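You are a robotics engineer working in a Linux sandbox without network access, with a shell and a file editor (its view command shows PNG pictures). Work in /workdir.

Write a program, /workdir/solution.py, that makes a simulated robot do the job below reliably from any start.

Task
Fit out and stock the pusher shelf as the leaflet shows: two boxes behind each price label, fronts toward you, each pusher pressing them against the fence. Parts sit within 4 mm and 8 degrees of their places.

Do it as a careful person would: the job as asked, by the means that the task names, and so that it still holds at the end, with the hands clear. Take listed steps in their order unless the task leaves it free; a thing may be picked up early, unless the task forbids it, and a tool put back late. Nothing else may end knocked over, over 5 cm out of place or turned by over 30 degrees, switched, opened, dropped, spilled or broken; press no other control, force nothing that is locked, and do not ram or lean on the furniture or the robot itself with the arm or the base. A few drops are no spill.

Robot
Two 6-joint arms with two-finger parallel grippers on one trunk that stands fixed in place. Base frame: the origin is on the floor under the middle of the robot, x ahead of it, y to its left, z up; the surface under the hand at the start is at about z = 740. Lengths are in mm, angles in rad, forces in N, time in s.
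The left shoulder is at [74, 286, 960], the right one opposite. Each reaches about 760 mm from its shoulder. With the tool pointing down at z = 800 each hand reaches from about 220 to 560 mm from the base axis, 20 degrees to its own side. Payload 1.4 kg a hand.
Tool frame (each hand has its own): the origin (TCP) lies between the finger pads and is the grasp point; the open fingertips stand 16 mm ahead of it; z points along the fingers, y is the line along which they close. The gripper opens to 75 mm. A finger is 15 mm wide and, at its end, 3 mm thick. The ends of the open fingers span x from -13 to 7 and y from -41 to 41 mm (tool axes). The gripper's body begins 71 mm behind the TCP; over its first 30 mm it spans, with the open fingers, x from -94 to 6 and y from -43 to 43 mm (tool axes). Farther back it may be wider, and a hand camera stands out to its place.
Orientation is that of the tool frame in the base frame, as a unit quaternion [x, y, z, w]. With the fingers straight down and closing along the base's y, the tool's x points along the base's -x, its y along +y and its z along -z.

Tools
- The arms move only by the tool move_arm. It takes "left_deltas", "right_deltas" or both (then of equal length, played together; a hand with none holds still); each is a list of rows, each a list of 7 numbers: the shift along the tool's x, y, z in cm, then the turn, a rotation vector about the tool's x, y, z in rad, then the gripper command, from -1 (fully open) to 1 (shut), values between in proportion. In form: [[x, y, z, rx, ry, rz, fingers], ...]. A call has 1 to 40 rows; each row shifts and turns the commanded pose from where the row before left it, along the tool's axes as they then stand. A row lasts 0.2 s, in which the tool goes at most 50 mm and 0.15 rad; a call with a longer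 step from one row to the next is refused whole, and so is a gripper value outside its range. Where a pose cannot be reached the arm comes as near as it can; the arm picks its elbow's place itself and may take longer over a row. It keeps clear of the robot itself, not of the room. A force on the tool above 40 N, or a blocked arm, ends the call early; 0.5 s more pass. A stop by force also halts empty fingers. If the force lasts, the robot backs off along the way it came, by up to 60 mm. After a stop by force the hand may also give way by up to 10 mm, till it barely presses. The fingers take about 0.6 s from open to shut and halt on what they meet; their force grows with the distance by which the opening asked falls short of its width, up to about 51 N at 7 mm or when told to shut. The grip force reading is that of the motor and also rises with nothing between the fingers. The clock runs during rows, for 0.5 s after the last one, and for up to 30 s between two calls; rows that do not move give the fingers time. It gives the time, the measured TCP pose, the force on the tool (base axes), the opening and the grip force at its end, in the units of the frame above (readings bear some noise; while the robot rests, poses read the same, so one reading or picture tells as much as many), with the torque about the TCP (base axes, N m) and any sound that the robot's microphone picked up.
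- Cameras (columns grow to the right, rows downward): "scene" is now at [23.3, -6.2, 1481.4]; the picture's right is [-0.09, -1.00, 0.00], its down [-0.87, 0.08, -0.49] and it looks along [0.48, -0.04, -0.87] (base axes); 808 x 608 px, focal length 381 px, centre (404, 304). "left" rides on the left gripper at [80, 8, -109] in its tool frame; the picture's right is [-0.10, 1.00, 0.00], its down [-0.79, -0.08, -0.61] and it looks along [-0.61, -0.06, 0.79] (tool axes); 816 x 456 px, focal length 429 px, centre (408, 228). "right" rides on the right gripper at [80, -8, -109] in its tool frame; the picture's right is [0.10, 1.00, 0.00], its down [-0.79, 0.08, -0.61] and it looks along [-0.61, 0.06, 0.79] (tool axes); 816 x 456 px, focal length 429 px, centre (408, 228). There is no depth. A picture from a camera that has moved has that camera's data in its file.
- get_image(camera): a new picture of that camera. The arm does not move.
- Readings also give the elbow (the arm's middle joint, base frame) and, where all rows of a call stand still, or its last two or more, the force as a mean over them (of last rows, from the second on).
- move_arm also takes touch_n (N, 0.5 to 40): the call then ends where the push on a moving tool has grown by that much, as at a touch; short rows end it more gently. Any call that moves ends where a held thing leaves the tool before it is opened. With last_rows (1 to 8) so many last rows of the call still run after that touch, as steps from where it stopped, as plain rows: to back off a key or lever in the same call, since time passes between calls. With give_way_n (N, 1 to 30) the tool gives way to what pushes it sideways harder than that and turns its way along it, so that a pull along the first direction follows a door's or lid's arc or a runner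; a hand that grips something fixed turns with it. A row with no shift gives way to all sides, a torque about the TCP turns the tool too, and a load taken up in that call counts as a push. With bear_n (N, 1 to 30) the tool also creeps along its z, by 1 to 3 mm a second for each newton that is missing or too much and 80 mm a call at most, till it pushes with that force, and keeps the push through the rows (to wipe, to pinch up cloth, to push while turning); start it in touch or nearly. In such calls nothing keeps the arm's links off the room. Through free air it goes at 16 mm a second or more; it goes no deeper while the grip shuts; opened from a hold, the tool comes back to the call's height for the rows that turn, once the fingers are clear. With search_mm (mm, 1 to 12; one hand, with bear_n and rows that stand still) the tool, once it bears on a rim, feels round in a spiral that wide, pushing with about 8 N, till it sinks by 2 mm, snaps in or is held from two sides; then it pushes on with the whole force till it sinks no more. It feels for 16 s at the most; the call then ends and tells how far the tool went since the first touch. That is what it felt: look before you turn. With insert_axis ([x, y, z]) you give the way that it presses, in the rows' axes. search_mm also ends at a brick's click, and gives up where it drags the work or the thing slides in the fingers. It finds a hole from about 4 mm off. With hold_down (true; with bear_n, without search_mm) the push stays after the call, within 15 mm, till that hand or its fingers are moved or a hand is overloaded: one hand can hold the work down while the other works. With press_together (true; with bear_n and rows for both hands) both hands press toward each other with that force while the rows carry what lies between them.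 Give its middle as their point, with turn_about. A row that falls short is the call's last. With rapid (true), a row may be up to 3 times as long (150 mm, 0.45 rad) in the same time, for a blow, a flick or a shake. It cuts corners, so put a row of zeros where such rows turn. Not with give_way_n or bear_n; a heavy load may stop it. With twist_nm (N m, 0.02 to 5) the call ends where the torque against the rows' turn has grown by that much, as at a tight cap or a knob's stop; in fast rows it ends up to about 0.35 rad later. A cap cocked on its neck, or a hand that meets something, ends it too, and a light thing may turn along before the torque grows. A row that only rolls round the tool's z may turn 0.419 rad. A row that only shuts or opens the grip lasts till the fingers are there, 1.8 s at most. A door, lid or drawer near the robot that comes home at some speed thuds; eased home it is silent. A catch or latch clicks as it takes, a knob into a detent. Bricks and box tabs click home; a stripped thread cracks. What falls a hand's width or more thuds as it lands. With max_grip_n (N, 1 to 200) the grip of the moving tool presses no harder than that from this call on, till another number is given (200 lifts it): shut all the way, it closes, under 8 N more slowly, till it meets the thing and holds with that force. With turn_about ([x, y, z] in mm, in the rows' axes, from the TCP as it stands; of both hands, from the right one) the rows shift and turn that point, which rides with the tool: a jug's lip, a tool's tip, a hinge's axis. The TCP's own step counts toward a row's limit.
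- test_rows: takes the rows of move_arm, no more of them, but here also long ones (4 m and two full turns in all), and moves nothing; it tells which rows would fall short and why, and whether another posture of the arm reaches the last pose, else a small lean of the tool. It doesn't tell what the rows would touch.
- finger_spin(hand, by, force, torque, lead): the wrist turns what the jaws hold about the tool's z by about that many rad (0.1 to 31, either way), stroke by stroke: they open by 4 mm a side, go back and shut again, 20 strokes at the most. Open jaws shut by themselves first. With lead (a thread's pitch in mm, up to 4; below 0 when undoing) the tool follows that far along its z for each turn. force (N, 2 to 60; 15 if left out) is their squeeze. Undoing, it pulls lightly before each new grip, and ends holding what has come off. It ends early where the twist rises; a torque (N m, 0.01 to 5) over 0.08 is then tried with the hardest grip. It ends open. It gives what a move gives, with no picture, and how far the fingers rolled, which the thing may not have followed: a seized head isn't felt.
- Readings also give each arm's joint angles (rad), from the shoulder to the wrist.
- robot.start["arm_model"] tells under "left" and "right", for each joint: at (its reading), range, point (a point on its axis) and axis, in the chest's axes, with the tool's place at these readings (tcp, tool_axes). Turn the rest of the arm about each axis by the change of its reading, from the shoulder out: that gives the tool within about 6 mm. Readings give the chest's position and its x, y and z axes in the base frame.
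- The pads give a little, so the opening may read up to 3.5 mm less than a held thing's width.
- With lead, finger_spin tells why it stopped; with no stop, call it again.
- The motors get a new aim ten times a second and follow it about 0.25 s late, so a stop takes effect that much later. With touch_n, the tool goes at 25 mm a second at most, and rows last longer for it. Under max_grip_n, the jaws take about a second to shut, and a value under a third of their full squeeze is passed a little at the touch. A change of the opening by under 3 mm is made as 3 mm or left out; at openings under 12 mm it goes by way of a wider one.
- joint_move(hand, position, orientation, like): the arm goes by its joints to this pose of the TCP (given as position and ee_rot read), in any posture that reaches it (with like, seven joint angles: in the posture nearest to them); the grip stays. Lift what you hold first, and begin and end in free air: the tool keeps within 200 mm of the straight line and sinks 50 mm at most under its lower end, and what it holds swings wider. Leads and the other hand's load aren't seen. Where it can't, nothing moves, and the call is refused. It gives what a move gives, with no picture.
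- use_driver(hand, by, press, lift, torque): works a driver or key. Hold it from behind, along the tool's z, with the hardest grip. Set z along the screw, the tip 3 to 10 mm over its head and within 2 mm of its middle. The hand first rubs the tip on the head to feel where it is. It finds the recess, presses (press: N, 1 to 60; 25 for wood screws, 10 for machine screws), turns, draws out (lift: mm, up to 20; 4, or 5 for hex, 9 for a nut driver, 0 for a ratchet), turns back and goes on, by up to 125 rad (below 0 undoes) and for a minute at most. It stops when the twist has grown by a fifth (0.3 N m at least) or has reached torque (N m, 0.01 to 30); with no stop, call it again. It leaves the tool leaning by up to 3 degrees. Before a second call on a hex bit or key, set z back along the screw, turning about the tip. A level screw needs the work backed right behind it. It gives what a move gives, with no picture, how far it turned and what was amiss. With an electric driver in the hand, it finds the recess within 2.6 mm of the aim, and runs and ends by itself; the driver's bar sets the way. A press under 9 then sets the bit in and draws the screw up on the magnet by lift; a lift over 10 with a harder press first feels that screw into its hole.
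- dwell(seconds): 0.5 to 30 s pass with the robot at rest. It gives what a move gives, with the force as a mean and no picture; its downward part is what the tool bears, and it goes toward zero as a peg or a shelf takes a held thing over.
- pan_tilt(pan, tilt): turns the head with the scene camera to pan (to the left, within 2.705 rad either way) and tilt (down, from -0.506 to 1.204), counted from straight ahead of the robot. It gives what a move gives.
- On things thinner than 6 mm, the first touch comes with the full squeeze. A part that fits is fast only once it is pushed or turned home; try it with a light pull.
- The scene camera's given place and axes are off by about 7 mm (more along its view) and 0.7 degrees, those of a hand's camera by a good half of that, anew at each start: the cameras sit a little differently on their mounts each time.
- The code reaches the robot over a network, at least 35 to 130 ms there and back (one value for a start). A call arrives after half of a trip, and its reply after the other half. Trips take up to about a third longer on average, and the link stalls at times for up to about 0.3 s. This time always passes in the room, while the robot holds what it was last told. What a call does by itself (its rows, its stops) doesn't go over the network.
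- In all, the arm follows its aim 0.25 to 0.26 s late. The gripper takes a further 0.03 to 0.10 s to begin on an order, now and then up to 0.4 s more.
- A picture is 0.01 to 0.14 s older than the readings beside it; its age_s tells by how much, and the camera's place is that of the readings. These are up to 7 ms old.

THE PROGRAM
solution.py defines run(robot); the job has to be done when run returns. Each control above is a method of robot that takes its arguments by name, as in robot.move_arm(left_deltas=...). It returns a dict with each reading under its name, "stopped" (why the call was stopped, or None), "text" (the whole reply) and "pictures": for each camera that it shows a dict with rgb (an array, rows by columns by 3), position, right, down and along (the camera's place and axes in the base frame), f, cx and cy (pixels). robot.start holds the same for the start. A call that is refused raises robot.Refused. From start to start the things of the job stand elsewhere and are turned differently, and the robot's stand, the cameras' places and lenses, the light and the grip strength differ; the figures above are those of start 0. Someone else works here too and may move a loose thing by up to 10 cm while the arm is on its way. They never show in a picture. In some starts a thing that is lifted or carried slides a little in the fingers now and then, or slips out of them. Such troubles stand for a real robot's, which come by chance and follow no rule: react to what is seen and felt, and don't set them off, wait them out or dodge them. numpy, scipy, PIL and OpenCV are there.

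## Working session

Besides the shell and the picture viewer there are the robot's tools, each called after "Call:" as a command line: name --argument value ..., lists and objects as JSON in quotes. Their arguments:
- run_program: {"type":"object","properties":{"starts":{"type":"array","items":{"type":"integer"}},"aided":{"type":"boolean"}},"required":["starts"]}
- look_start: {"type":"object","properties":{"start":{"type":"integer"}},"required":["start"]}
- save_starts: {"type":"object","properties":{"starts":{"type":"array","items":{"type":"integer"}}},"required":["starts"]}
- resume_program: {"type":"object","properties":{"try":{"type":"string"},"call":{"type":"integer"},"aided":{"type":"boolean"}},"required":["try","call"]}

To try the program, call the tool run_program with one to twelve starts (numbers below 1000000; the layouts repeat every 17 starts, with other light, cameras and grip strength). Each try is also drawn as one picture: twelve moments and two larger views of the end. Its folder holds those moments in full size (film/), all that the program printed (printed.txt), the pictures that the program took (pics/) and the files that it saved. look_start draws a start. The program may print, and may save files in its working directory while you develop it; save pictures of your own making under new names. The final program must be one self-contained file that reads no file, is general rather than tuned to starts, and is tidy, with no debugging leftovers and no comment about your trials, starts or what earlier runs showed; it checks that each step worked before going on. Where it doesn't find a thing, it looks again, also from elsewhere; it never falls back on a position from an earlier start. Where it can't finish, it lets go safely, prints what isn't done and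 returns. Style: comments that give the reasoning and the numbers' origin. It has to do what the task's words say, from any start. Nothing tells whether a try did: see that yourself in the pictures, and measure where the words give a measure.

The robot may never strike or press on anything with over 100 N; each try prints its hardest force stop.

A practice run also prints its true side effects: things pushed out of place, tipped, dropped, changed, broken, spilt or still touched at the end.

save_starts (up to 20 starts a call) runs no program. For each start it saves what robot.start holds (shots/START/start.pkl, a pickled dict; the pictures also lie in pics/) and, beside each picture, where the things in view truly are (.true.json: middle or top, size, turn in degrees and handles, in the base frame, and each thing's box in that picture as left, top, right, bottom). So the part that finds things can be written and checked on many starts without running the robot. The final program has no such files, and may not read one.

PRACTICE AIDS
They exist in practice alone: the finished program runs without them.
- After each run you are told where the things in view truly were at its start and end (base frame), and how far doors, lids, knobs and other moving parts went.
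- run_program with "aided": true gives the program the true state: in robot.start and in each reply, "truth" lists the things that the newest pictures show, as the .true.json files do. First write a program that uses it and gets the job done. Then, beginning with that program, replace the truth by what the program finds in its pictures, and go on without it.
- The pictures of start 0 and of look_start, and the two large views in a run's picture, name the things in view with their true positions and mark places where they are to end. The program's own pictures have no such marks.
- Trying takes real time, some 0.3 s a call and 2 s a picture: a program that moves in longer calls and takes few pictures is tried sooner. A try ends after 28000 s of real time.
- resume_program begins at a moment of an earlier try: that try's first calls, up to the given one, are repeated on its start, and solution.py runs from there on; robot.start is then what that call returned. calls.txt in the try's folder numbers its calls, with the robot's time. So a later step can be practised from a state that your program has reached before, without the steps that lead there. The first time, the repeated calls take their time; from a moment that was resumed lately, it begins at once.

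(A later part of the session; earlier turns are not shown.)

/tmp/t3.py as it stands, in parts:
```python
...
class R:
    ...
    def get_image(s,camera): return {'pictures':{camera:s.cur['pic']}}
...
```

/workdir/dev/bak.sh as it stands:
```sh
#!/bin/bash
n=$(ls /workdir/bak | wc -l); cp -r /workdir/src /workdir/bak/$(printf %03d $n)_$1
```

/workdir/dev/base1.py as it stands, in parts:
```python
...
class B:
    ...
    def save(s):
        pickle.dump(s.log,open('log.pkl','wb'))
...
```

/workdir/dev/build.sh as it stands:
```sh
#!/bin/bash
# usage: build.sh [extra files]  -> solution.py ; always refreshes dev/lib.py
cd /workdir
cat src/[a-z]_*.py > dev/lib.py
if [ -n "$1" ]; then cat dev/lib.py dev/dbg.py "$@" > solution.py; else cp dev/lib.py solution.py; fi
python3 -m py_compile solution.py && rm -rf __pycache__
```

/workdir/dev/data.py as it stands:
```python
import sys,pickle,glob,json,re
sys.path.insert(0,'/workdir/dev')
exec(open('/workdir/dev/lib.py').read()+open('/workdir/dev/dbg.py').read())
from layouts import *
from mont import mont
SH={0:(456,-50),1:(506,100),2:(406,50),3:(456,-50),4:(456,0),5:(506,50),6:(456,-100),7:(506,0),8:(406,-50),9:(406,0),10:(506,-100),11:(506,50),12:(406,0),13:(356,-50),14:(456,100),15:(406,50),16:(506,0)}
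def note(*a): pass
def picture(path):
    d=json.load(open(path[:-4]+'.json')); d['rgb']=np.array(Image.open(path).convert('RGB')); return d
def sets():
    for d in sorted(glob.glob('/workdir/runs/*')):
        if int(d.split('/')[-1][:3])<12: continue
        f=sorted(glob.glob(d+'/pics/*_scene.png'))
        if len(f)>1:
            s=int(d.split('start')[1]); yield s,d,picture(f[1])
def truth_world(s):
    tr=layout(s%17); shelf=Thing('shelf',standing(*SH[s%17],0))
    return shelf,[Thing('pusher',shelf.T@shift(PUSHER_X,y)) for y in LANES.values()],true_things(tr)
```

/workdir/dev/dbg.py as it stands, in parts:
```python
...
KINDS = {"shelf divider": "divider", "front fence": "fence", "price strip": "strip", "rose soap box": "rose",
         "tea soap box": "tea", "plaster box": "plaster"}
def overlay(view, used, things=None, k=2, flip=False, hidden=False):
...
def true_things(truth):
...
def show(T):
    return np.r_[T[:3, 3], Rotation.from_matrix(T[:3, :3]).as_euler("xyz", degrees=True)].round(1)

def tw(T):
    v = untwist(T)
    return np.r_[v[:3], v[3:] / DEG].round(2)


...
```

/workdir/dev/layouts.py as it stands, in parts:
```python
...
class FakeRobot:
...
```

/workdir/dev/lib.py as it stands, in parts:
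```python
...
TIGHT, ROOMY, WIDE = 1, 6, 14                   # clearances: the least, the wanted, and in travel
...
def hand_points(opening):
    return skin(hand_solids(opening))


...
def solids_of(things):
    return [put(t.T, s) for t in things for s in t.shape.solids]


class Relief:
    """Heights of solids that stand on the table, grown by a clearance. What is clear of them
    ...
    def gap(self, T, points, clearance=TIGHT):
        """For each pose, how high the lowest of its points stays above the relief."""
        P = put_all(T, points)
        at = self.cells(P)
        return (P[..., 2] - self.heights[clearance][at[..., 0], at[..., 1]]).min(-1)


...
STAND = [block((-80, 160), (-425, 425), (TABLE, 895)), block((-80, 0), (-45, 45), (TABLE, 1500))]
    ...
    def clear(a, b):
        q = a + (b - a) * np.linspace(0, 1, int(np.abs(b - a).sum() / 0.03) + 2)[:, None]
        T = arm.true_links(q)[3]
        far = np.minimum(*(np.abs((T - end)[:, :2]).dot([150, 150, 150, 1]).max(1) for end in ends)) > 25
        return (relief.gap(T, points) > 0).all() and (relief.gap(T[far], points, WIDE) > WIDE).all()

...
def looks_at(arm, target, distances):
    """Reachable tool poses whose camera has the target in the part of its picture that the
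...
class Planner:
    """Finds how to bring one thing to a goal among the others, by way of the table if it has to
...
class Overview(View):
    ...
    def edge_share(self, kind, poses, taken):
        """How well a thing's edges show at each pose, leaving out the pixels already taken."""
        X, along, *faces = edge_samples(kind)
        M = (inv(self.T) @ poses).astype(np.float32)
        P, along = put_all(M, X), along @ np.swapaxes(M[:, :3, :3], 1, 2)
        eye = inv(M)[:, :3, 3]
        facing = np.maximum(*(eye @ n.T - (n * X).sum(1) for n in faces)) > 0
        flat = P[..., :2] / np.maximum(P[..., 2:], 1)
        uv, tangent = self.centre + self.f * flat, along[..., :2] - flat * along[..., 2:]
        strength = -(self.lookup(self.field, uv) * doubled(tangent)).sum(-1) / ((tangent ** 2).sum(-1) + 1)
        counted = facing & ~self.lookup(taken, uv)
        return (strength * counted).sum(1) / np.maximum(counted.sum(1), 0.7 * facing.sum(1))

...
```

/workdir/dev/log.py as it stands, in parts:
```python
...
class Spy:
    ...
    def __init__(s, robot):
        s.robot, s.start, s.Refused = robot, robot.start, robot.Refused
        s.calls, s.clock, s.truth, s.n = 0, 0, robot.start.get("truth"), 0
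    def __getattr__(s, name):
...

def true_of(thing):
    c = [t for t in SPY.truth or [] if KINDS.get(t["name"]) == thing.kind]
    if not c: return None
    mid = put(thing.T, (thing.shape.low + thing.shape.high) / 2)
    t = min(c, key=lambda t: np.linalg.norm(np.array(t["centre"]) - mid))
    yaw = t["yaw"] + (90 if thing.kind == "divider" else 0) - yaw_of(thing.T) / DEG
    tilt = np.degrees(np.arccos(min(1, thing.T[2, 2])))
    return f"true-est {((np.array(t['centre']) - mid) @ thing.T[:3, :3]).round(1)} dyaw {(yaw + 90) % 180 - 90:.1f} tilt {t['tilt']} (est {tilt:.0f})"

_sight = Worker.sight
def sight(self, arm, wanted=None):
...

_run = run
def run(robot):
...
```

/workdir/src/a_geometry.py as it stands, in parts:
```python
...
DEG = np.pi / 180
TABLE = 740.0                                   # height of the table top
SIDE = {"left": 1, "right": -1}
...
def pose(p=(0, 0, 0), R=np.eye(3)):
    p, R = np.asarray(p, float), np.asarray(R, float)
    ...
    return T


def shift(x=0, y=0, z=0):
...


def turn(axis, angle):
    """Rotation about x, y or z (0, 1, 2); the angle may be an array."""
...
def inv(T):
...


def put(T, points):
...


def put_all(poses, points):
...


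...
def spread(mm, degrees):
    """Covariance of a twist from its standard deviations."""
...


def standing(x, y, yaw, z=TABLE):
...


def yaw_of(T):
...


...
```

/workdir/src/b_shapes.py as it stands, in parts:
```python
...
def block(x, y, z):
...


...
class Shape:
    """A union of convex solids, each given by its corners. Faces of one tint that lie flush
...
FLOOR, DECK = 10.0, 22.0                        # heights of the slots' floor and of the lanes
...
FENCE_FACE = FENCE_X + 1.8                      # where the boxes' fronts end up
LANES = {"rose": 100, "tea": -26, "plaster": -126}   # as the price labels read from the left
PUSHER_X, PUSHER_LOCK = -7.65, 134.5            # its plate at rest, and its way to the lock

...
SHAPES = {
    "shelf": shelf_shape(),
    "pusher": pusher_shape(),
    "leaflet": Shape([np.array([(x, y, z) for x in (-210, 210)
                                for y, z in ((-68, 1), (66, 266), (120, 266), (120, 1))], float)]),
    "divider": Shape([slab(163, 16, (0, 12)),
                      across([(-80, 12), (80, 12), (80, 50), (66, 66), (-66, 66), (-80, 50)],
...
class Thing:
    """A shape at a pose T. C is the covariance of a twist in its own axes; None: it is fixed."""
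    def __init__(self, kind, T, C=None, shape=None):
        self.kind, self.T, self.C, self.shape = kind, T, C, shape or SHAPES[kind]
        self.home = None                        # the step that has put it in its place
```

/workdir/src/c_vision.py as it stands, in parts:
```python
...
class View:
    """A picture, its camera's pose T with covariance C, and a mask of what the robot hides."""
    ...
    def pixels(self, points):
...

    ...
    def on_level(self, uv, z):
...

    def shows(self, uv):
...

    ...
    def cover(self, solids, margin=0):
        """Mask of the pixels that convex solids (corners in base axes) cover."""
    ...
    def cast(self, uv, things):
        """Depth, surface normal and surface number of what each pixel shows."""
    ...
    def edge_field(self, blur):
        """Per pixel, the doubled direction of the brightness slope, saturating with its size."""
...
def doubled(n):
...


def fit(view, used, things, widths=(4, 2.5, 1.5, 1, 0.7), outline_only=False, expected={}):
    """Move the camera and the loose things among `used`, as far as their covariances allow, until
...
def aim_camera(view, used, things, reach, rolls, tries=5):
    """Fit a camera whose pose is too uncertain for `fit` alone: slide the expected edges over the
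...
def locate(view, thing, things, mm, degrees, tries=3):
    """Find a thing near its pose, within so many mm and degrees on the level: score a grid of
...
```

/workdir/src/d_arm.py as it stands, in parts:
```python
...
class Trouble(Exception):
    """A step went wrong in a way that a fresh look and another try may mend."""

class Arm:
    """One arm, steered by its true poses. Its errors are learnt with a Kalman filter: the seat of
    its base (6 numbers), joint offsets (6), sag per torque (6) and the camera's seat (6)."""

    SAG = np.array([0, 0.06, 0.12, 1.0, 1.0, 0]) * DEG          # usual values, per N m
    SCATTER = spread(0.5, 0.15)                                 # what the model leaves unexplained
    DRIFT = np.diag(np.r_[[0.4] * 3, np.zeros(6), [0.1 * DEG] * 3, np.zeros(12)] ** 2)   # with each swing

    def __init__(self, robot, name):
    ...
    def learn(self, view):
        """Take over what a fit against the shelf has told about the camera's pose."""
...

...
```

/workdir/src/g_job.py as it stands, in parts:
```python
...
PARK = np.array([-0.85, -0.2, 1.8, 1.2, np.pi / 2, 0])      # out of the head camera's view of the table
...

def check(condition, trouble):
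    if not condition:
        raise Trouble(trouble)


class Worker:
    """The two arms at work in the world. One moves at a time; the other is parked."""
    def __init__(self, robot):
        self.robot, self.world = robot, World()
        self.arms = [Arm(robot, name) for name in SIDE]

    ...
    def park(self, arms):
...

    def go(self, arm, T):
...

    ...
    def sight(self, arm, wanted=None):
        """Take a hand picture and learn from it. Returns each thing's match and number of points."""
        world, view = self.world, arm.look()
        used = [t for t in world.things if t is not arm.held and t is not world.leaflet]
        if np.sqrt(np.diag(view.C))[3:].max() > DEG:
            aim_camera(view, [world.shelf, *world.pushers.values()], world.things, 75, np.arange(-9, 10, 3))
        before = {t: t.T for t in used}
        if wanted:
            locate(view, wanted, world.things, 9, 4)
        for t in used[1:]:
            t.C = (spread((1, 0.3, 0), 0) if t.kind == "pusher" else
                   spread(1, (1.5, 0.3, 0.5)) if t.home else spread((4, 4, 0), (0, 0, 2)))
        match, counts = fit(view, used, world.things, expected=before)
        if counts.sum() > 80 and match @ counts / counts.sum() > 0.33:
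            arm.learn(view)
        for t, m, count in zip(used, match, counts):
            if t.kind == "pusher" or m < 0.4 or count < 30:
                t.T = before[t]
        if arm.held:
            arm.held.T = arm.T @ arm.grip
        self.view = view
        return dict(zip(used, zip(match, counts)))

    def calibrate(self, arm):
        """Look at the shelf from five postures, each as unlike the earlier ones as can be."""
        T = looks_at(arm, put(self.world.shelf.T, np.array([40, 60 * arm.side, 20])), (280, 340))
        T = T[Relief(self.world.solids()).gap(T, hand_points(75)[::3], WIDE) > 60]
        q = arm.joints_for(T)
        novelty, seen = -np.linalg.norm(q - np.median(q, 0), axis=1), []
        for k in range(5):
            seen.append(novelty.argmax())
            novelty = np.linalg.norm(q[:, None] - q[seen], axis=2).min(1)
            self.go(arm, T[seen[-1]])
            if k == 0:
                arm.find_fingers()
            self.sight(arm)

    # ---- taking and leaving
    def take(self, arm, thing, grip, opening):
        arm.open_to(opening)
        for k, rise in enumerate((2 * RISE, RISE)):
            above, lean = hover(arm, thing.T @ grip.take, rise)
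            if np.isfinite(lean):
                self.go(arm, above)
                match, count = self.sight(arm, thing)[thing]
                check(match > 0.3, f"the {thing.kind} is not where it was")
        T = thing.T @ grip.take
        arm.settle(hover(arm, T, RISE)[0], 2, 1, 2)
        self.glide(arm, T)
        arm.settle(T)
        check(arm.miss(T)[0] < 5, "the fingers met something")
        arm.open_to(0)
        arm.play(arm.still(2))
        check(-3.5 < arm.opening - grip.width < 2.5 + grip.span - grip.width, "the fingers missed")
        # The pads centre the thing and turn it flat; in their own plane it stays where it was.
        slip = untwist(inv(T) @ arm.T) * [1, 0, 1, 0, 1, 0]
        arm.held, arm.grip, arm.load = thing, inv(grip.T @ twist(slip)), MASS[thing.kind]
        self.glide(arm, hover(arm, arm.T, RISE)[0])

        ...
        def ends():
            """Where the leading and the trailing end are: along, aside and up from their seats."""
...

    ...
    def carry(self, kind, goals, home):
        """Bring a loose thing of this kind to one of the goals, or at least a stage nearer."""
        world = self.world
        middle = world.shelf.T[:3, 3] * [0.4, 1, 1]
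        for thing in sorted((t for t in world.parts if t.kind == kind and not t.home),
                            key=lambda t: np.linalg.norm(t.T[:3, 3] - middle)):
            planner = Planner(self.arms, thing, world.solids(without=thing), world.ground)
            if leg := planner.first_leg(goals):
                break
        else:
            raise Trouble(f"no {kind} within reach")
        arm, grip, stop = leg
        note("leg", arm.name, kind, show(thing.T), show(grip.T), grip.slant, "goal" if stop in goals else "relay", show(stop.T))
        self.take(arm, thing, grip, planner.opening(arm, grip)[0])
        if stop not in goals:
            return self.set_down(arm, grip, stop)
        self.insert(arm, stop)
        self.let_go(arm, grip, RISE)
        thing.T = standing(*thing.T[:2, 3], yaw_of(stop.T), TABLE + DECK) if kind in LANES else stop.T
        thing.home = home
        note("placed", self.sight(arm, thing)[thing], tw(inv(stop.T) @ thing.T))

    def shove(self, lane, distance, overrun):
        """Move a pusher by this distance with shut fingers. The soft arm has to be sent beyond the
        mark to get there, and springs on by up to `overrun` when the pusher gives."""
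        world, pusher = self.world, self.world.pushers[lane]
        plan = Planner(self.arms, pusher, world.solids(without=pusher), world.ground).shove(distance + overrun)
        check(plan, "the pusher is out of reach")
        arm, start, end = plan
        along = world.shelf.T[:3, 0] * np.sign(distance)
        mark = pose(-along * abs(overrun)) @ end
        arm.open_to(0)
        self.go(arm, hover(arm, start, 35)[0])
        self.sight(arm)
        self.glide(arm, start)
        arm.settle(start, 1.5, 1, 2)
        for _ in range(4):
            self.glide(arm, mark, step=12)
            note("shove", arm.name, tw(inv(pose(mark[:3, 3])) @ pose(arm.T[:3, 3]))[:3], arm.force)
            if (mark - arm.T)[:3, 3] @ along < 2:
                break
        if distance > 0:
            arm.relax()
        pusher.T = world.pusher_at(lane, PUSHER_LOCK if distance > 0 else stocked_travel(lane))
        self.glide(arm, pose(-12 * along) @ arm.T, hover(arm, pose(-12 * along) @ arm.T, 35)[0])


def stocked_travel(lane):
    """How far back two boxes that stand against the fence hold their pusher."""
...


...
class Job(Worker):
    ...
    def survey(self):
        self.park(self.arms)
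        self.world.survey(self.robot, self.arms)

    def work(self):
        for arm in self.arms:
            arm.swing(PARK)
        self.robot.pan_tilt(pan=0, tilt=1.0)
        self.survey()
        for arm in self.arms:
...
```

View /tmp/a.png

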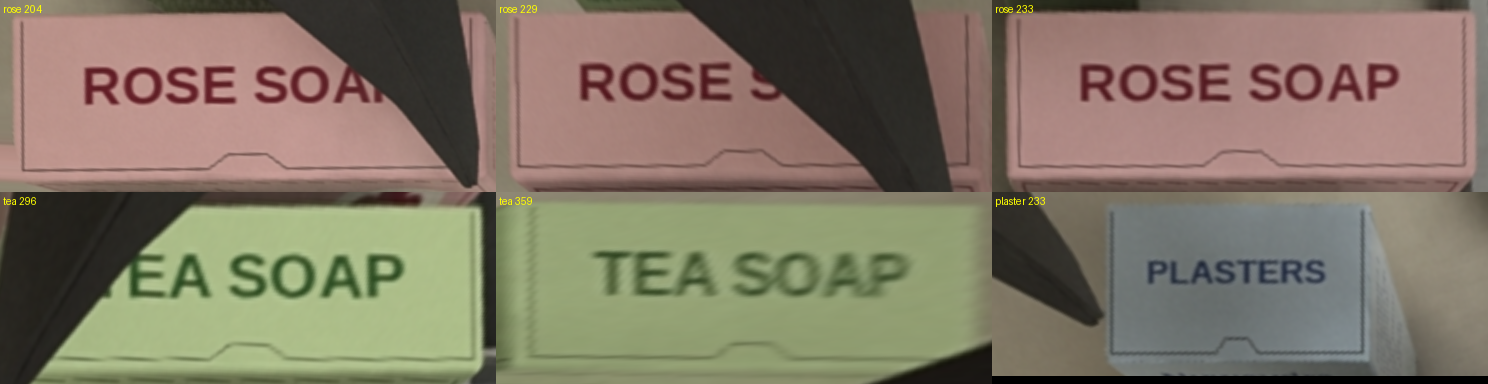

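```bash
cd /workdir; cat > src/f_finding.py <<'E'


# ------------------------------------------------------------------ finding things

KIT = {"strip": 1, "rose": 2, "tea": 2, "plaster": 2, "fence": 1, "divider": 4}    # plainest first
FOUND = 0.42                                    # real things rate 0.45 to 0.8, clutter under 0.4

# Logarithms of red and of blue over green, measured against the table's colour.
TINTS = {"grey": (0, 0), "shelf": (-0.055, 0.08), "fence": (-0.07, 0.02), "pusher": (0.66, -0.9),
         "rose": (0.19, 0.1), "tea": (-0.155, -0.21), "plaster": (-0.13, 0.17), "strip": (-0.7, -0.88)}


def tint(rgb):
    log = np.log(np.maximum(rgb, 3))
    return log[..., [0, 2]] - log[..., 1:2]


@functools.cache
def edge_samples(kind):
    """Points on a shape's edges, with the edge's direction and the normals of the two faces that
    meet there. Short edges get more than their share, since they tell where a long thing ends."""
    rows = []
    for solid in SHAPES[kind].solids:
        part = Shape([solid])
        for a, b in part.corners[part.edges]:
            faces = part.planes[np.abs(part.planes @ np.c_[np.r_[a, 1], np.r_[b, 1]]).max(1) < 1e-3, :3]
            count = int(np.sqrt(np.linalg.norm(b - a)) / 1.6)
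            rows += [(a + (b - a) * (k + 0.5) / count, b - a, *faces[:2]) for k in range(count)]
    return tuple(np.array(column, np.float32) for column in zip(*rows))


class Finder:
    """Searches a picture for things that stand on the table."""

    def __init__(self, view):
        self.view, self.field = view, view.edge_field(0.8)
        self.grid = np.indices(view.size).T.reshape(-1, 2)
        x, y, _ = view.on_level(self.grid, TABLE).T
        ahead = (np.abs(x - 480) < 220) & (np.abs(y) < 500) & ~view.hidden.ravel()     # mostly table
        tints = tint(cv2.GaussianBlur(view.image, (0, 0), 0.8))
        tints -= np.median(tints.reshape(-1, 2)[ahead], 0)
        nearest = np.argmin([((tints - np.float32(t)) ** 2).sum(-1) for t in TINTS.values()], 0)
        self.tinted = {kind: (nearest == k) & ~view.hidden for k, kind in enumerate(TINTS)}
        self.tinted["divider"] = self.tinted["leaflet"] = nearest <= 2

    def lookup(self, image, uv):
        u, v = np.moveaxis((uv + 0.5).astype(int).clip(0, self.view.size - 1), -1, 0)
        return image[v, u]

    def colour_share(self, kind, poses, taken):
        """How much of a thing has its colour at each pose. Dividers are as grey as the table; for
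        them the table beside the foot is looked at too, which rules out the table's edge and legs."""
        across, up = {"fence": ([0], [0.6]), "divider": ([-2.5, 0, 2.5], [0, 1])}.get(kind, ([-0.6, 0.6], [1]))
        points = block(np.linspace(-0.9, 0.9, 7), across, up) * SHAPES[kind].high
        uv = self.view.pixels(put_all(poses, points))
        return self.lookup(self.tinted[kind] | (taken & (kind == "divider")), uv).mean(1)

    def edge_share(self, kind, poses, taken):
        """How well a thing's edges show at each pose, leaving out the pixels already taken."""
        X, along, *faces = edge_samples(kind)
        M = (inv(self.view.T) @ poses).astype(np.float32)
        P, along = put_all(M, X), along @ np.swapaxes(M[:, :3, :3], 1, 2)
        eye = inv(M)[:, :3, 3]
        facing = np.maximum(*(eye @ n.T - (n * X).sum(1) for n in faces)) > 0
        flat = P[..., :2] / np.maximum(P[..., 2:], 1)
        uv, tangent = self.view.centre + self.view.f * flat, along[..., :2] - flat * along[..., 2:]
        strength = -(self.lookup(self.field, uv) * doubled(tangent)).sum(-1) / ((tangent ** 2).sum(-1) + 1)
        counted = facing & ~self.lookup(taken, uv)
        return (strength * counted).sum(1) / np.maximum(counted.sum(1), 0.7 * facing.sum(1))

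    def proposals(self, kind, taken, inside):
        """Poses at which an edge in the picture is the middle of one of the thing's top edges."""
        shape = SHAPES[kind]
        near = cv2.dilate(self.tinted[kind].astype(np.uint8), np.ones((5, 5))) > 0
        at = self.grid[((np.linalg.norm(self.field, axis=2) > 0.3) & near & ~taken).ravel()]
        angle = np.arctan2(*self.lookup(self.field, at).T[::-1]) / 2
        a, b = (self.view.on_level(at + k * np.c_[-np.sin(angle), np.cos(angle)], TABLE + shape.high[2])
                for k in (0, 1))
        lines = standing(a[:, 0], a[:, 1], np.arctan2(*(b - a).T[1::-1]) % np.pi - np.pi)[inside(a)]
        sides = shape.corners[shape.corners[:, 2] == shape.high[2], 1]
        offsets = (sides.min(), sides.max()) if np.ptp(sides) > 5 else [sides.mean()]
        return np.vstack([lines @ turn(2, k * 3.5 / shape.high[0]) @ shift(y=-offset)
                          for k in range(-3, 4) for offset in offsets])

    def search(self, kind, known, inside):
        """The rating of the best place for one more thing of this kind, and the thing there.
        `inside` tells at which points it may stand."""
        view, tips = self.view, np.outer([-1, 1], [SHAPES[kind].high[0], 0, 0])
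        taken = view.hidden | view.cover(solids_of(known), 1)
        poses = self.proposals(kind, taken, inside)
        colours = self.colour_share(kind, poses, taken)
        poses, colours = poses[colours > 0.4], colours[colours > 0.4]
        scores = colours ** 2 * np.concatenate([self.edge_share(kind, part, taken)
                                                for part in np.array_split(poses, len(poses) // 3000 + 1)])
        best, camera = (0.0, None), (view.T, view.C)
        for _ in range(min(len(poses), 6)):
            thing = Thing(kind, poses[scores.argmax()], spread((6, 3, 0), (0, 0, 3)))
            scores[np.abs(put_all(poses, tips) - put(thing.T, tips)).max((1, 2)) < 9] = -1
            match = fit(view, [thing], known + [thing], (2, 1.2, 0.7))[0][0]
            view.T, view.C = camera
            edges, colour = (share(kind, thing.T[None], taken)[0] for share in (self.edge_share, self.colour_share))
            best = max(best, (np.sqrt(max(match * edges * colour, 0)), thing), key=lambda found: found[0])
        return best

    def shelf(self):
        """The shelf, from its three orange pushers, or None."""
        _, _, stats, centres = cv2.connectedComponentsWithStats(
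            cv2.morphologyEx(self.tinted["pusher"].astype(np.uint8), cv2.MORPH_OPEN, np.ones((5, 5))))
        points = self.view.on_level(centres[1:][np.argsort(-stats[1:, cv2.CC_STAT_AREA])[:12]], TABLE + 58)
        ys = np.array(list(LANES.values()))
        for left, middle, right in itertools.permutations(points, 3):
            T = standing(*middle[:2], np.arctan2(*(left - right)[1::-1]) - np.pi / 2) @ shift(-PUSHER_X, -ys[1])
            if np.abs(put(T, block([PUSHER_X], ys, [58])) - [left, middle, right]).max() < 12:
                shelf = Thing("shelf", T)
                if locate(self.view, shelf, [shelf], 12, 3)[0] > 0.45:
                    return Thing("shelf", shelf.T)
        return None

    def pusher_travel(self, rest):
        """How far back a pusher stands from its pose at rest, or None if it is hidden. Seen from
        the front, the top of its plate is the last orange along its track."""
        travels = np.arange(-10, PUSHER_LOCK + 20)
        tops = put_all(rest @ shift(travels), block([0], (-10, 0, 10), [SHAPES["pusher"].high[2]]))
        orange = self.lookup(self.tinted["pusher"], self.view.pixels(tops)).mean(1) > 0.5
        return float(np.clip(travels[orange].max() - 3, 0, PUSHER_LOCK)) if orange.sum() > 1 else None


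def facing(view, thing, things):
    """1 if the thing's front is where its pose has it, -1 if opposite, 0 if this picture can't tell."""
    def shown(points):
        points = put(thing.T, points)
        uv = view.pixels(points)
        seen = view.shows(uv) & (view.cast(uv, things)[0] > put(inv(view.T), points)[:, 2] - 2)
        return view.colours(uv), seen

    if thing.kind == "strip":
        # Three white labels lie on its green front, one before each lane.
        eye = put(inv(thing.T), view.T[:3, 3])
        side = np.sign(eye[1])
        x = side * (np.array(list(LANES.values()))[:, None] + np.linspace(-16, 16, 9)).ravel()
        (label, a), (green, b) = (shown(block(x + d, [side * thing.shape.high[1]], (10, 14, 18))) for d in (0, side * 50))
        if abs(eye[1]) < 0.33 * np.linalg.norm(eye) or (a & b).sum() < 20:
            return 0
        whiter = (tint(label) - tint(green))[a & b, 1].mean()
        return -side if whiter > 0.3 else side if whiter < 0.1 else 0
    # The name on a box's lid is printed 3.5 mm behind the middle, in letters 7 to 10 mm high.
    x = np.linspace(-0.65, 0.65, 40) * thing.shape.high[0]
    (back, a), (front, b) = (shown(block(x, s * np.arange(2.5, 8), [thing.shape.high[2]])) for s in (1, -1))
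    if (a & b).sum() < 60:
        return 0
    darker = np.log(front[a & b].mean() / back[a & b].mean())
    return np.sign(darker) if abs(darker) > 0.06 else 0


class World:
    """What is known of the things on the table."""

    def __init__(self, finder):
        self.shelf = finder.shelf()
        check(self.shelf, "the shelf is not in sight")
        self.pushers, self.parts = {lane: Thing("pusher", self.pusher_at(lane, 0)) for lane in LANES}, []
        rating, self.leaflet = finder.search("leaflet", [self.shelf], lambda p: self.within(p, 250, 550, 300))
        check(rating > FOUND, "the leaflet is not in sight")
        self.ground = put(self.shelf.T, self.shelf.shape.corners)[:, :2]    # points known to lie on the table

    @property
    def things(self):
        return [self.shelf, self.leaflet, *self.pushers.values(), *self.parts]

    def solids(self, without=None):
        return STAND + solids_of(t for t in self.things if t is not without)

    def within(self, points, near, far, aside):
        x, y, _ = put(inv(self.shelf.T), points).T
        return (near < x) & (x < far) & (np.abs(y) < aside)

    def travel(self, lane):
        """How far a lane's pusher stands back from its rest."""
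        return (inv(self.shelf.T) @ self.pushers[lane].T)[0, 3] - PUSHER_X

    def pusher_at(self, lane, travel):
        return self.shelf.T @ shift(PUSHER_X + travel, LANES[lane])

    def missing(self):
        return list((collections.Counter(KIT) - collections.Counter(t.kind for t in self.parts)).elements())

    def refine(self, view, used, before={}):
        """Fit the camera and these things together. Returns each thing's match and number of points."""
        before = {t: before.get(t, t.T) for t in used}
        for t in used:
            t.C = (None if t is self.shelf else spread((1.5, 0.3, 0), 0) if t.kind == "pusher" else
                   spread(1, (1.5, 0.3, 0.5)) if t.home else spread((4, 4, 0), (0, 0, 2)))
        found = dict(zip(used, zip(*fit(view, used, self.things, expected=before))))
        for t, (match, count) in found.items():
            if t.kind == "pusher" or match < 0.4 or count < 30:
                t.T = before[t]
        return found

    def find_missing(self, finder, earlier):
        """Search for the parts that are not accounted for. One that stands where one of the
        `earlier` ones stood keeps what was known of its front."""
        for kind in self.missing():
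            rating, thing = finder.search(kind, self.things, lambda p: self.within(p, -260, 320, 640))
            note("   found", kind, rating)
            if rating > FOUND:
                for old in earlier:
                    if old.kind == kind and np.linalg.norm((old.T - thing.T)[:3, 3]) < 15:
                        thing.T = thing.T @ turn(2, np.pi * (old.T[:3, 0] @ thing.T[:3, 0] < 0))
                        thing.front_known = old.front_known
                self.parts.append(thing)
        self.refine(finder.view, self.things)
        for thing in self.parts:
            if not thing.front_known:
                self.check_front(finder.view, thing)

    def check_front(self, view, thing):
        """Turn a thing's pose round if its print shows it to be wrong. Returns whether it was."""
        sign = facing(view, thing, self.things) if thing.kind in PRINTED else 1
        thing.front_known |= sign != 0
        if sign < 0:
            thing.T = thing.T @ turn(2, np.pi)
        return sign < 0

    def survey(self, finder):
        """Bring everything up to date from a picture of the head camera."""
        earlier, self.parts = [t for t in self.parts if not t.home], [t for t in self.parts if t.home]
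        aim_camera(finder.view, [self.shelf, self.leaflet], self.things + earlier, 12, [0], 2)
        for lane, pusher in self.pushers.items():
            travel = finder.pusher_travel(self.pusher_at(lane, 0))
            if travel is not None:
                pusher.T = self.pusher_at(lane, PUSHER_LOCK if travel > PUSHER_LOCK - 8 else travel * (travel > 8))
        self.find_missing(finder, earlier)
        feet = [put(t.T, t.shape.corners)[:, :2] for t in self.parts]
        self.ground = np.vstack([self.ground] + feet)
        self.ground = self.ground[ConvexHull(self.ground).vertices]
E
python3 - <<'E'
p='/workdir/src/b_shapes.py'
s=open(p).read()
old=s[s.index('    "leaflet": Shape('):s.index('    "divider": Shape(')]
s=s.replace(old,'''    "leaflet": Shape([np.array([(x, y + back, z) for x in (-211, 211) for back in (0, 1)
                                for y, z in ((-84.4, 1), (66, 263))], float)]),
''')
s=s.replace('''        self.home = None                        # the step that has put it in its place''','''        self.home = None                        # the step that has put it in its place
        self.front_known = False''')
s=s.replace('''PUSHER_X, PUSHER_LOCK =''','''PRINTED = ("strip", *LANES)                     # the things that have a front
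PUSHER_X, PUSHER_LOCK =''')
open(p,'w').write(s)
p='/workdir/src/g_job.py'
s=open(p).read()
s=s.replace('''def check(condition, trouble):
    if not condition:
        raise Trouble(trouble)


''','')
s=s.replace("self.robot, self.world = robot, World()","self.robot, self.world = robot, None")
old=s[s.index("        used = [t for t in world.things if t is not arm.held"):s.index("    def calibrate(")]
new='''        used = [t for t in world.things if t is not arm.held and t is not world.leaflet]
        if np.sqrt(np.diag(view.C))[3:].max() > DEG:
            aim_camera(view, used, world.things, 75, np.arange(-9, 10, 3))
        before = {t: t.T for t in used}
        if wanted:
            locate(view, wanted, world.things, 9, 4)
        view.found = world.refine(view, used, before)
        match, counts = np.array(list(view.found.values())).T
        if counts.sum() > 80 and match @ counts / counts.sum() > 0.33:
            arm.learn(view)
        if arm.held:
            arm.held.T = arm.T @ arm.grip
        return view

    def lookouts(self, arm, target, distances):
        """Tool poses, well above everything, from which the hand's camera sees the target."""
        T = looks_at(arm, target, distances)
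        return T[Relief(self.world.solids()).gap(T, hand_points(75)[::3], WIDE) > 60]

    def inspect(self, thing):
        """Look at a thing from its side until its print tells where its front is."""
        middle = put(thing.T, thing.shape.high * [0, 0, 0.5])
        arm = self.arms[int(middle[1] < 0)]
        T = self.lookouts(arm, middle, (260, 330))
        eyes = put(inv(thing.T), (T @ arm.mount)[:, :3, 3])
        order = np.argsort(np.abs(np.abs(eyes[:, 1]) / np.linalg.norm(eyes, axis=1) - 0.6) + np.abs(eyes[:, 0]) / 1000)
        for k in order[:30:10]:
            self.go(arm, T[k])
            self.world.check_front(self.sight(arm, thing), thing)
            if thing.front_known:
                return
        raise Trouble(f"the front of the {thing.kind} can't be told")

'''
s=s.replace(old,new)
s=s.replace('''        T = looks_at(arm, put(self.world.shelf.T, np.array([40, 60 * arm.side, 20])), (280, 340))
        T = T[Relief(self.world.solids()).gap(T, hand_points(75)[::3], WIDE) > 60]
''','''        T = self.lookouts(arm, put(self.world.shelf.T, np.array([40, 60 * arm.side, 20])), (280, 340))
''')
s=s.replace('''                match, count = self.sight(arm, thing)[thing]
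                check(match > 0.3, f"the {thing.kind} is not where it was")
''','''                view = self.sight(arm, thing)
                check(view.found[thing][0] > 0.3, f"the {thing.kind} is not where it was")
                check(not self.world.check_front(view, thing), f"the {thing.kind} faces the other way")
''')
s=s.replace('''            planner = Planner(self.arms, thing, world.solids(without=thing), world.ground)
            if leg''','''            if not thing.front_known:
                self.inspect(thing)
            planner = Planner(self.arms, thing, world.solids(without=thing), world.ground)
            if leg''')
s=s.replace('note("placed", self.sight(arm, thing)[thing], tw','note("placed", self.sight(arm, thing).found[thing], tw')
s=s.replace('''        self.park(self.arms)
        self.world.survey(self.robot, self.arms)
''','''        self.park(self.arms)
        view = View(self.robot.get_image(camera="scene")["pictures"]["scene"])
        view.hidden = view.cover(STAND[:1] + [s for arm in self.arms for s in arm.solids()], 3)
        finder = Finder(view)
        self.world = self.world or World(finder)
        self.world.survey(finder)
        return view
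''')
s=s.replace('''        pusher.T = world.pusher_at(lane, PUSHER_LOCK if distance > 0 else stocked_travel(lane))
''','''        pusher.T = world.pusher_at(lane, PUSHER_LOCK if distance > 0 else stocked_travel(lane))
        if distance < 0:
            for k, box in enumerate(t for t in world.parts if t.home and t.kind == lane):
                box.T = world.shelf.T @ standing(FENCE_FACE + (2 * k + 1) * box.shape.high[1], LANES[lane], -np.pi / 2, DECK)
''')
open(p,'w').write(s)
p='/workdir/src/d_arm.py'
s=open(p).read()
s=s.replace('''class Arm:''','''def check(condition, trouble):
    if not condition:
        raise Trouble(trouble)


class Arm:''',1)
open(p,'w').write(s)
p='/workdir/dev/log.py'
s=open(p).read()
old=s[s.index("_sight = Worker.sight"):s.index("_run = run")]
new='''def keep(view, world, flip):
    Image.fromarray(overlay(view, world.things, k=1, flip=flip)).save(f"o{SPY.calls:04d}.jpg", quality=88)

_sight = Worker.sight
def sight(self, arm, wanted=None):
    x0 = arm.T
    view = _sight(self, arm, wanted)
    t = wanted or arm.held
    note("  look", arm.name[0], " ".join(f"{k.kind[:2]}{m:.2f}/{c}" for k, (m, c) in view.found.items() if c > 15), "corr", tw(inv(x0) @ arm.T), true_of(t) if t else "", f"w={arm.opening}")
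    keep(view, self.world, True)
    return view
Worker.sight = sight

_survey = Job.survey
def survey(self):
    view = _survey(self)
    w = self.world
    if SPY.truth:
        if not hasattr(SPY, "frame"):
            # rigid map from my world frame to the true one, from the parts
            A = np.array([t.T[:2, 3] for t in w.parts]); tr = true_things(SPY.truth)
            B = np.array([min((u for u in tr if u.kind == t.kind), key=lambda u: np.linalg.norm(u.T[:2, 3] - t.T[:2, 3])).T[:2, 3] for t in w.parts])
            a, b = A - A.mean(0), B - B.mean(0); yaw = np.arctan2((a[:, 0] * b[:, 1] - a[:, 1] * b[:, 0]).sum(), (a * b).sum())
            S = shift(*B.mean(0)) @ turn(2, yaw) @ shift(*-A.mean(0)) @ w.shelf.T
            S = standing(round((S[0, 3] - 6) / 50) * 50 + 6, round(S[1, 3] / 50) * 50, 0)
            SPY.frame = S @ inv(w.shelf.T); note("shelf", show(w.shelf.T), show(S))
        for t in SPY.truth:
            if t.get("tilt", 0) > 3 and t["name"] != "leaflet": note("TILTED", t)
        for t in w.parts:
            s = true_of(t, 4)
            if s: note("  OFF", t.kind, t.home, s)
    note("survey: pushers", [round(w.travel(k), 1) for k in LANES], "missing", w.missing())
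    keep(view, w, False)
    return view
Job.survey = survey

'''
s=s.replace(old,new)
old=s[s.index("def true_of"):s.index("def keep")]
new='''def true_of(thing, beyond=0):
    c = [t for t in SPY.truth or [] if KINDS.get(t["name"]) == thing.kind]
    if not c: return None
    T = SPY.frame @ thing.T
    mid = put(T, (thing.shape.low + thing.shape.high) / 2)
    t = min(c, key=lambda t: np.linalg.norm(np.array(t["centre"]) - mid))
    yaw = t["yaw"] + (90 if thing.kind == "divider" else 0) - yaw_of(T) / DEG
    yaw = (yaw + 180) % 360 - 180 if thing.kind in PRINTED and thing.front_known else (yaw + 90) % 180 - 90
    tilt = np.degrees(np.arccos(min(1, T[2, 2]))); d = (np.array(t['centre']) - mid) @ T[:3, :3]
    if max(np.abs(d).max(), abs(yaw)) < beyond: return None
    return f"true-est {d.round(1)} dyaw {yaw:.1f} tilt {t['tilt']} (est {tilt:.0f})"

'''
s=s.replace(old,new)
s=s.replace('''def note(*a):
''','''def note(*a):
    if a[0] == "   found" and a[2] > 0.47: return
''')
open(p,'w').write(s)
E
cat > dev/findtest.py <<'E'
exec(open('/workdir/dev/data.py').read())
R=[]
def note(*a): R.append(a[2])
sel=list(sets())[1:]
if len(sys.argv)>1: sel=sel[int(sys.argv[1])::2]
for s,d,pic in sel:
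    t0=time.time(); R.clear()
    r=FakeRobot(s%17); arms=[Arm(r,n) for n in SIDE]
    for a in arms: a.q=PARK
    v=View(pic); v.hidden=v.cover(STAND[:1]+[s for a in arms for s in a.solids()],3); f=Finder(v)
    shelf,ps,parts=truth_world(s)
    try: w=World(f); w.survey(f)
    except Trouble as e: print(s,e); continue
    F=shelf.T@inv(w.shelf.T); out=[]; worst=0
    for t in w.parts:
        u=min([u for u in parts if u.kind==t.kind],key=lambda u:np.linalg.norm(u.T[:3,3]-t.T[:3,3])); e=show(inv(u.T)@F@t.T)
        worst=max(worst,abs(e[:2]).max())
        if abs(e[:2]).max()>3 or abs((e[5]+90)%180-90)>2.5: out.append(f'{t.kind[:2]} {e[[0,1,5]]}')
        if t.kind in PRINTED and (not t.front_known or abs(e[5])>90): out.append(f'{t.kind[:2]} '+('WRONG' if t.front_known else 'unknown'))
    extra=[round(f.search(k,w.things,lambda p:w.within(p,-260,320,640))[0],2) for k in ('divider','tea','fence')]
    print(s,round(time.time()-t0,1),'shelf',show(inv(shelf.T)@w.shelf.T)[[0,1,5]],[w.travel(k).round() for k in LANES],'min',round(min(R),2),'extra',np.array(extra),'worst',worst,w.missing(),out,flush=True)
E
dev/build.sh; export OMP_NUM_THREADS=1; python3 dev/findtest.py 0 > /tmp/o1 2>&1 & python3 dev/findtest.py 1; wait; cat /tmp/o1
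```

```text
18 13.5 shelf [-8.9  0.6  0.7] [np.float64(-0.0), np.float64(-0.0), np.float64(-0.0)] min 0.47 extra [0.24 0.17 0.07] worst 1.0 [] []
23 11.3 shelf [-3.2  1.   0.2] [np.float64(0.0), np.float64(-0.0), np.float64(0.0)] min 0.52 extra [0.35 0.2  0.14] worst 2.0 [] []
27 12.6 shelf [ -1.1 -14.   -0.8] [np.float64(0.0), np.float64(0.0), np.float64(-0.0)] min 0.46 extra [0.34 0.21 0.08] worst 2.1 [] ['te unknown']
30 11.6 shelf [ 3.5 -4.2  0.8] [np.float64(0.0), np.float64(-0.0), np.float64(0.0)] min 0.5 extra [0.25 0.11 0.08] worst 1.3 [] ['st unknown']
33 12.8 shelf [ 3.9 -0.5  0.2] [np.float64(0.0), np.float64(0.0), np.float64(0.0)] min 0.43 extra [0.26 0.1  0.08] worst 1.5 [] []
17 13.0 shelf [ 2.  10.5  0.3] [np.float64(-0.0), np.float64(-0.0), np.float64(-0.0)] min 0.46 extra [0.32 0.28 0.  ] worst 3.0 [] []
20 10.9 shelf [-4.1 -1.6 -0. ] [np.float64(0.0), np.float64(-0.0), np.float64(0.0)] min 0.53 extra [0.36 0.24 0.  ] worst 1.7 [] ['st unknown']
24 13.1 shelf [ 3.8 -0.5  0.1] [np.float64(0.0), np.float64(0.0), np.float64(0.0)] min 0.52 extra [0.34 0.14 0.05] worst 1.2 [] []
28 12.0 shelf [-1.3 -8.4 -0.4] [np.float64(0.0), np.float64(-0.0), np.float64(-0.0)] min 0.42 extra [0.25 0.21 0.11] worst 3.3 [] ['te [-3.3 -2.   0.3]']
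31 12.3 shelf [15.3 -0.9 -0.3] [np.float64(0.0), np.float64(-0.0), np.float64(-0.0)] min 0.47 extra [0.28 0.29 0.16] worst 1.4 [] ['te unknown']
```

```bash
cd /workdir; sed -i 's/^FOUND = 0.42  .*/FOUND = 0.38                                    # real things rate 0.42 to 0.8, clutter up to 0.36/' src/f_finding.py; dev/build.sh dev/log.py; dev/bak.sh job0
```

```text
(no output)
```

Call:
run_program --starts '[17]' --aided true

```text
start 17: the program crashed; ended at 7 s after 4 calls; force stops 0; side effects: none; picture: runs/015_start17/film.png
truly, at the start (base frame, mm): shelf divider middle [461.0, -290.0, 773.0], turned -95.0 degrees; shelf divider middle [360.0, -353.0, 773.0], turned -80.0 degrees; shelf divider middle [430.0, -412.0, 773.0], turned -87.0 degrees; shelf divider middle [427.0, -508.0, 773.0], turned -80.0 degrees; front fence middle [381.0, -72.0, 763.0], turned -89.0 degrees; rose soap box middle [302.0, 168.0, 781.0], turned -88.0 degrees; rose soap box middle [491.0, 240.0, 781.0], turned -101.0 degrees; tea soap box middle [377.0, 250.0, 781.0], turned -82.0 degrees; tea soap box middle [641.0, 254.0, 781.0], turned 92.0 degrees; plaster box middle [431.0, 363.0, 785.0], turned -84.0 degrees; plaster box middle [555.0, 397.0, 785.0], turned -116.0 degrees; price strip middle [314.0, -143.0, 755.0], turned -95.0 degrees; left pusher middle [456.0, 50.0, 788.0], slid to -0.0 (shut 0.0, open 135.0); right pusher middle [456.0, -176.0, 788.0], slid to -0.0 (shut 0.0, open 135.0); middle pusher middle [456.0, -76.0, 788.0], slid to -0.0 (shut 0.0, open 135.0)
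truly, at the end (base frame, mm): shelf divider middle [461.0, -290.0, 773.0], turned -95.0 degrees; shelf divider middle [360.0, -353.0, 773.0], turned -80.0 degrees; shelf divider middle [430.0, -412.0, 773.0], turned -87.0 degrees; shelf divider middle [427.0, -508.0, 773.0], turned -80.0 degrees; front fence middle [381.0, -72.0, 763.0], turned -89.0 degrees; rose soap box middle [302.0, 168.0, 781.0], turned -88.0 degrees; rose soap box middle [491.0, 240.0, 781.0], turned -101.0 degrees; tea soap box middle [377.0, 250.0, 781.0], turned -82.0 degrees; tea soap box middle [641.0, 254.0, 781.0], turned 92.0 degrees; plaster box middle [431.0, 363.0, 785.0], turned -84.0 degrees; plaster box middle [555.0, 397.0, 785.0], turned -116.0 degrees; price strip middle [314.0, -143.0, 755.0], turned -95.0 degrees
truly, parts that move: left pusher slides from 0 (shut) to 135 (open) mm: -0 at the start, -0 to -0 on the way, -0 at the end; right pusher slides from 0 (shut) to 135 (open) mm: -0 at the start, -0 to -0 on the way, -0 at the end; middle pusher slides from 0 (shut) to 135 (open) mm: -0 at the start, -0 to -0 on the way, -0 at the end
real 11 cpu 9 calls 4
Traceback (most recent call last):
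  File "solution.py", line 1699, in run
    _run(SPY)
    ~~~~^^^^^
  File "solution.py", line 1573, in run
    job.work()
    ~~~~~~~~^^
  File "solution.py", line 1542, in work
    self.survey()
    ~~~~~~~~~~~^^
  File "solution.py", line 1687, in survey
    s = true_of(t, 4)
  File "solution.py", line 1649, in true_of
    T = SPY.frame @ thing.T
        ~~~~~~~~~~^~~~~~~~~
ValueError: matmul: Input operand 0 does not have enough dimensions (has 0, gufunc core with signature (n?,k),(k,m?)->(n?,m?) requires 1)
```

```bash
cd /workdir; sed -i 's/if not hasattr(SPY, "frame"):/if SPY.frame is None:/; s/s.calls, s.clock, s.truth, s.n = 0, 0, robot.start.get("truth"), 0/s.calls, s.clock, s.truth, s.frame = 0, 0, robot.start.get("truth"), None/' dev/log.py; dev/build.sh dev/log.py
```

```text
(no output)
```

Call:
run_program --starts '[17]' --aided true

```text
start 17: the program ran to its end; ended at 189 s after 101 calls; force stops 0; side effects: pt divider is still touched; picture: runs/016_start17/film.png
truly, at the start (base frame, mm): shelf divider middle [461.0, -290.0, 773.0], turned -95.0 degrees; shelf divider middle [360.0, -353.0, 773.0], turned -80.0 degrees; shelf divider middle [430.0, -412.0, 773.0], turned -87.0 degrees; shelf divider middle [427.0, -508.0, 773.0], turned -80.0 degrees; front fence middle [381.0, -72.0, 763.0], turned -89.0 degrees; rose soap box middle [302.0, 168.0, 781.0], turned -88.0 degrees; rose soap box middle [491.0, 240.0, 781.0], turned -101.0 degrees; tea soap box middle [377.0, 250.0, 781.0], turned -82.0 degrees; tea soap box middle [641.0, 254.0, 781.0], turned 92.0 degrees; plaster box middle [431.0, 363.0, 785.0], turned -84.0 degrees; plaster box middle [555.0, 397.0, 785.0], turned -116.0 degrees; price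 strip middle [314.0, -143.0, 755.0], turned -95.0 degrees; left pusher middle [456.0, 50.0, 788.0], slid to -0.0 (shut 0.0, open 135.0); right pusher middle [456.0, -176.0, 788.0], slid to -0.0 (shut 0.0, open 135.0); middle pusher middle [456.0, -76.0, 788.0], slid to -0.0 (shut 0.0, open 135.0)
truly, at the end (base frame, mm): shelf divider middle [461.0, -290.0, 773.0], turned -95.0 degrees; shelf divider middle [529.0, 112.0, 790.0], turned 90.0 degrees; shelf divider middle [430.0, -412.0, 773.0], turned -87.0 degrees; shelf divider middle [427.0, -508.0, 773.0], turned -80.0 degrees; front fence middle [381.0, -72.0, 763.0], turned -89.0 degrees; rose soap box middle [302.0, 168.0, 781.0], turned -88.0 degrees; rose soap box middle [491.0, 240.0, 781.0], turned -101.0 degrees; tea soap box middle [377.0, 250.0, 781.0], turned -82.0 degrees; tea soap box middle [641.0, 254.0, 781.0], turned 92.0 degrees; plaster box middle [431.0, 363.0, 785.0], turned -84.0 degrees; plaster box middle [555.0, 397.0, 785.0], turned -116.0 degrees; price strip middle [314.0, -143.0, 755.0], turned -95.0 degrees; left pusher middle [456.0, 50.0, 788.0], slid to -0.0 (shut 0.0, open 135.0); middle pusher middle [456.0, -76.0, 788.0], slid to -0.0 (shut 0.0, open 135.0); right pusher middle [456.0, -176.0, 788.0], slid to -0.0 (shut 0.0, open 135.0); leaflet middle [805.0, -129.0, 873.0], turned -71.0 degrees
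truly, parts that move: left pusher slides from 0 (shut) to 135 (open) mm: -0 at the start, -0 to -0 on the way, -0 at the end; right pusher slides from 0 (shut) to 135 (open) mm: -0 at the start, -0 to -0 on the way, -0 at the end; middle pusher slides from 0 (shut) to 135 (open) mm: -0 at the start, -0 to -0 on the way, -0 at the end
divider 1: the divider did not find its way in
Stopped (holding). Not done: divider 1, divider 2, divider 3, divider 4, fence, price strip, lock the rose pusher, lock the tea pusher, lock the plaster pusher, front plaster box, front rose box, front tea box, back plaster box, back rose box, back tea box, release the rose pusher, release the tea pusher, release the plaster pusher.
real 103 cpu 46 calls 101
```

```bash
cd /workdir; cat runs/016_start17/log.txt | cut -c1-230
```

```text
[4 7]    found tea 0.46
[4 7] shelf [457.7 -38.9 740.    0.    0.    0.1] [456. -50. 740.   0.   0.   0.]
[4 7] survey: pushers [np.float64(-0.0), np.float64(-0.0), np.float64(0.0)] missing []
[7 21]   look l sh0.63/915 pu0.60/127 pu0.65/84 st0.73/165 fe0.54/285 di0.71/40 corr [ 7.17 10.89 -4.85 -0.09 -0.6   0.24]  w=75.0
[9 27]   look l sh0.45/773 pu0.60/115 pu0.61/76 ro0.43/103 ro0.57/30 te0.52/105 te0.61/94 fe0.32/226 corr [-1.43  0.3   0.59  0.06 -0.56 -0.  ]  w=75.0
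[11 30]   look l sh0.59/706 pu0.66/78 ro0.53/135 ro0.44/30 fe0.34/147 corr [-1.11 -2.54  0.23 -0.07 -0.15  0.03]  w=75.0
[13 36]   look l sh0.71/749 pu0.53/166 pu0.54/126 pu0.57/96 st0.75/118 ro0.65/77 ro0.76/18 te0.63/28 fe0.56/251 di0.70/57 di0.81/16 di0.70/20 di0.66/62 corr [ 0.21 -1.54  0.25 -0.09 -0.13  0.03]  w=75.0
[15 39]   look l sh0.60/1015 pu0.56/178 pu0.65/87 ro0.41/33 fe0.57/270 di0.86/21 di0.77/32 di0.73/71 corr [ 0.8  -2.43  0.08 -0.01 -0.08 -0.01]  w=75.0
[19 49]   look r sh0.57/1165 pu0.53/64 pu0.49/104 pu0.72/46 st0.70/59 ro0.54/43 te0.46/82 pl0.56/46 fe0.51/290 corr [-10.78   3.45  -3.39   1.14  -0.13   0.13]  w=75.0
[21 56]   look r sh0.53/812 pu0.61/93 pu0.54/99 st0.72/144 fe0.64/157 di0.48/101 corr [-1.29  0.47  2.33  0.29 -0.26  0.19]  w=75.0
[23 63]   look r sh0.59/775 pu0.55/106 pu0.51/153 pu0.43/244 st0.31/115 ro0.56/86 ro0.53/71 te0.64/47 te0.49/60 pl0.70/22 pl0.71/25 fe0.24/354 di0.37/36 corr [-1.66  0.65 -0.3   0.23 -0.54  0.22]  w=75.0
[25 70]   look r sh0.48/710 pu0.24/164 pu0.50/141 st0.57/183 fe0.41/228 di0.62/103 corr [-1.07 -0.54 -1.17  0.05 -0.09  0.14]  w=75.0
[27 78]   look r sh0.57/974 pu0.43/49 pu0.47/133 pu0.49/149 st0.69/154 ro0.75/19 fe0.29/309 di0.60/111 di0.65/110 corr [-0.02  0.16  0.48 -0.04 -0.05  0.06]  w=75.0
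[29 85]    found tea 0.44
[29 85] survey: pushers [np.float64(-0.0), np.float64(-0.0), np.float64(0.0)] missing []
[29 85] STEP divider 1
[29 85] leg right divider [ 362.1 -342.4  740.    -0.    -0.  -169.7] [  0.   0.  49. 180.   0.  -0.] 0 relay [ 346.1 -238.8  740.     0.     0.   -90. ]
[32 97]   look r sh0.66/725 pu0.56/112 pu0.56/121 st0.65/82 fe0.42/253 di0.65/155 di0.63/213 di0.60/263 di0.50/178 corr [-2.03  0.6  -0.48 -0.   -0.16  0.04] true-est [-0.8  0.2  0. ] dyaw 0.0 tilt 0 (est 0) w=29.4
[34 99]   look r sh0.64/478 pu0.50/88 pu0.53/136 st0.50/137 fe0.38/236 di0.54/208 di0.50/195 di0.54/263 di0.48/143 corr [-0.42  0.07 -0.07 -0.02 -0.03  0.  ] true-est [-1.2  0.2  0. ] dyaw 0.1 tilt 0 (est 0) w=29.4
[45 113]   look r sh0.55/789 pu0.52/109 pu0.54/177 st0.54/107 fe0.30/137 di0.63/178 corr [ 0.45  0.89 -0.16 -0.03 -0.    0.02] true-est [-1.7  1.2  0.4] dyaw -0.4 tilt 1 (est 1) w=2.2
[54 126]    found tea 0.45
[54 126] survey: pushers [np.float64(-0.0), np.float64(-0.0), np.float64(0.0)] missing []
[54 126] STEP divider 1
[54 126] leg left divider [ 350.1 -236.7  740.    -0.     0.   -89.8] [  0.   0.  49. 180.  40. 180.] 0 goal [531.3 124.3 750.    0.    0.    0.1]
[57 144]   look l st0.81/27 di0.77/59 di0.61/58 di0.76/213 di0.81/62 corr [-1.24  0.39 -0.42 -0.06 -0.19  0.04] true-est [ 0.9 -0.1  0. ] dyaw 0.4 tilt 0 (est 0) w=29.4
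[59 146]   look l st0.75/115 fe0.58/17 di0.74/32 di0.69/220 di0.72/126 di0.73/196 corr [-0.86  0.22 -0.66 -0.09 -0.03  0.11] true-est [ 1.5 -0.4 -0. ] dyaw 0.2 tilt 0 (est 0) w=29.4
[66 157]   look l sh0.65/423 pu0.44/20 ro0.53/54 te0.45/169 corr [ 0.17 -0.42  0.05 -0.01 -0.06  0.07] true-est [ -0.7  -0.4 -13.2] dyaw 0.1 tilt 7 (est 1) w=2.2
[70 162] peck -5 0 [-15.    -3.53  10.38 -13.5   -2.43  32.4 ]
[75 166] peck -5 1.3 [-3.86  2.73  9.19 -3.11  2.28 24.73]
[80 170] peck -5 -1.3 [-5.56  1.46  9.43 -4.79  1.52 25.31]
[85 175] peck -5 2.6 [-7.45  1.28  8.84 -6.56  1.48 25.86]
[90 180] peck -5 -2.6 [-7.24 -1.39  8.94 -6.32 -0.91 26.21]
[95 184] peck -5 3.9 [-8.48  2.68  8.71 -7.51  2.42 26.38]
[100 188] peck -5 -3.9 [-7.7  -1.52  8.77 -6.76 -1.56 26.2 ]
```

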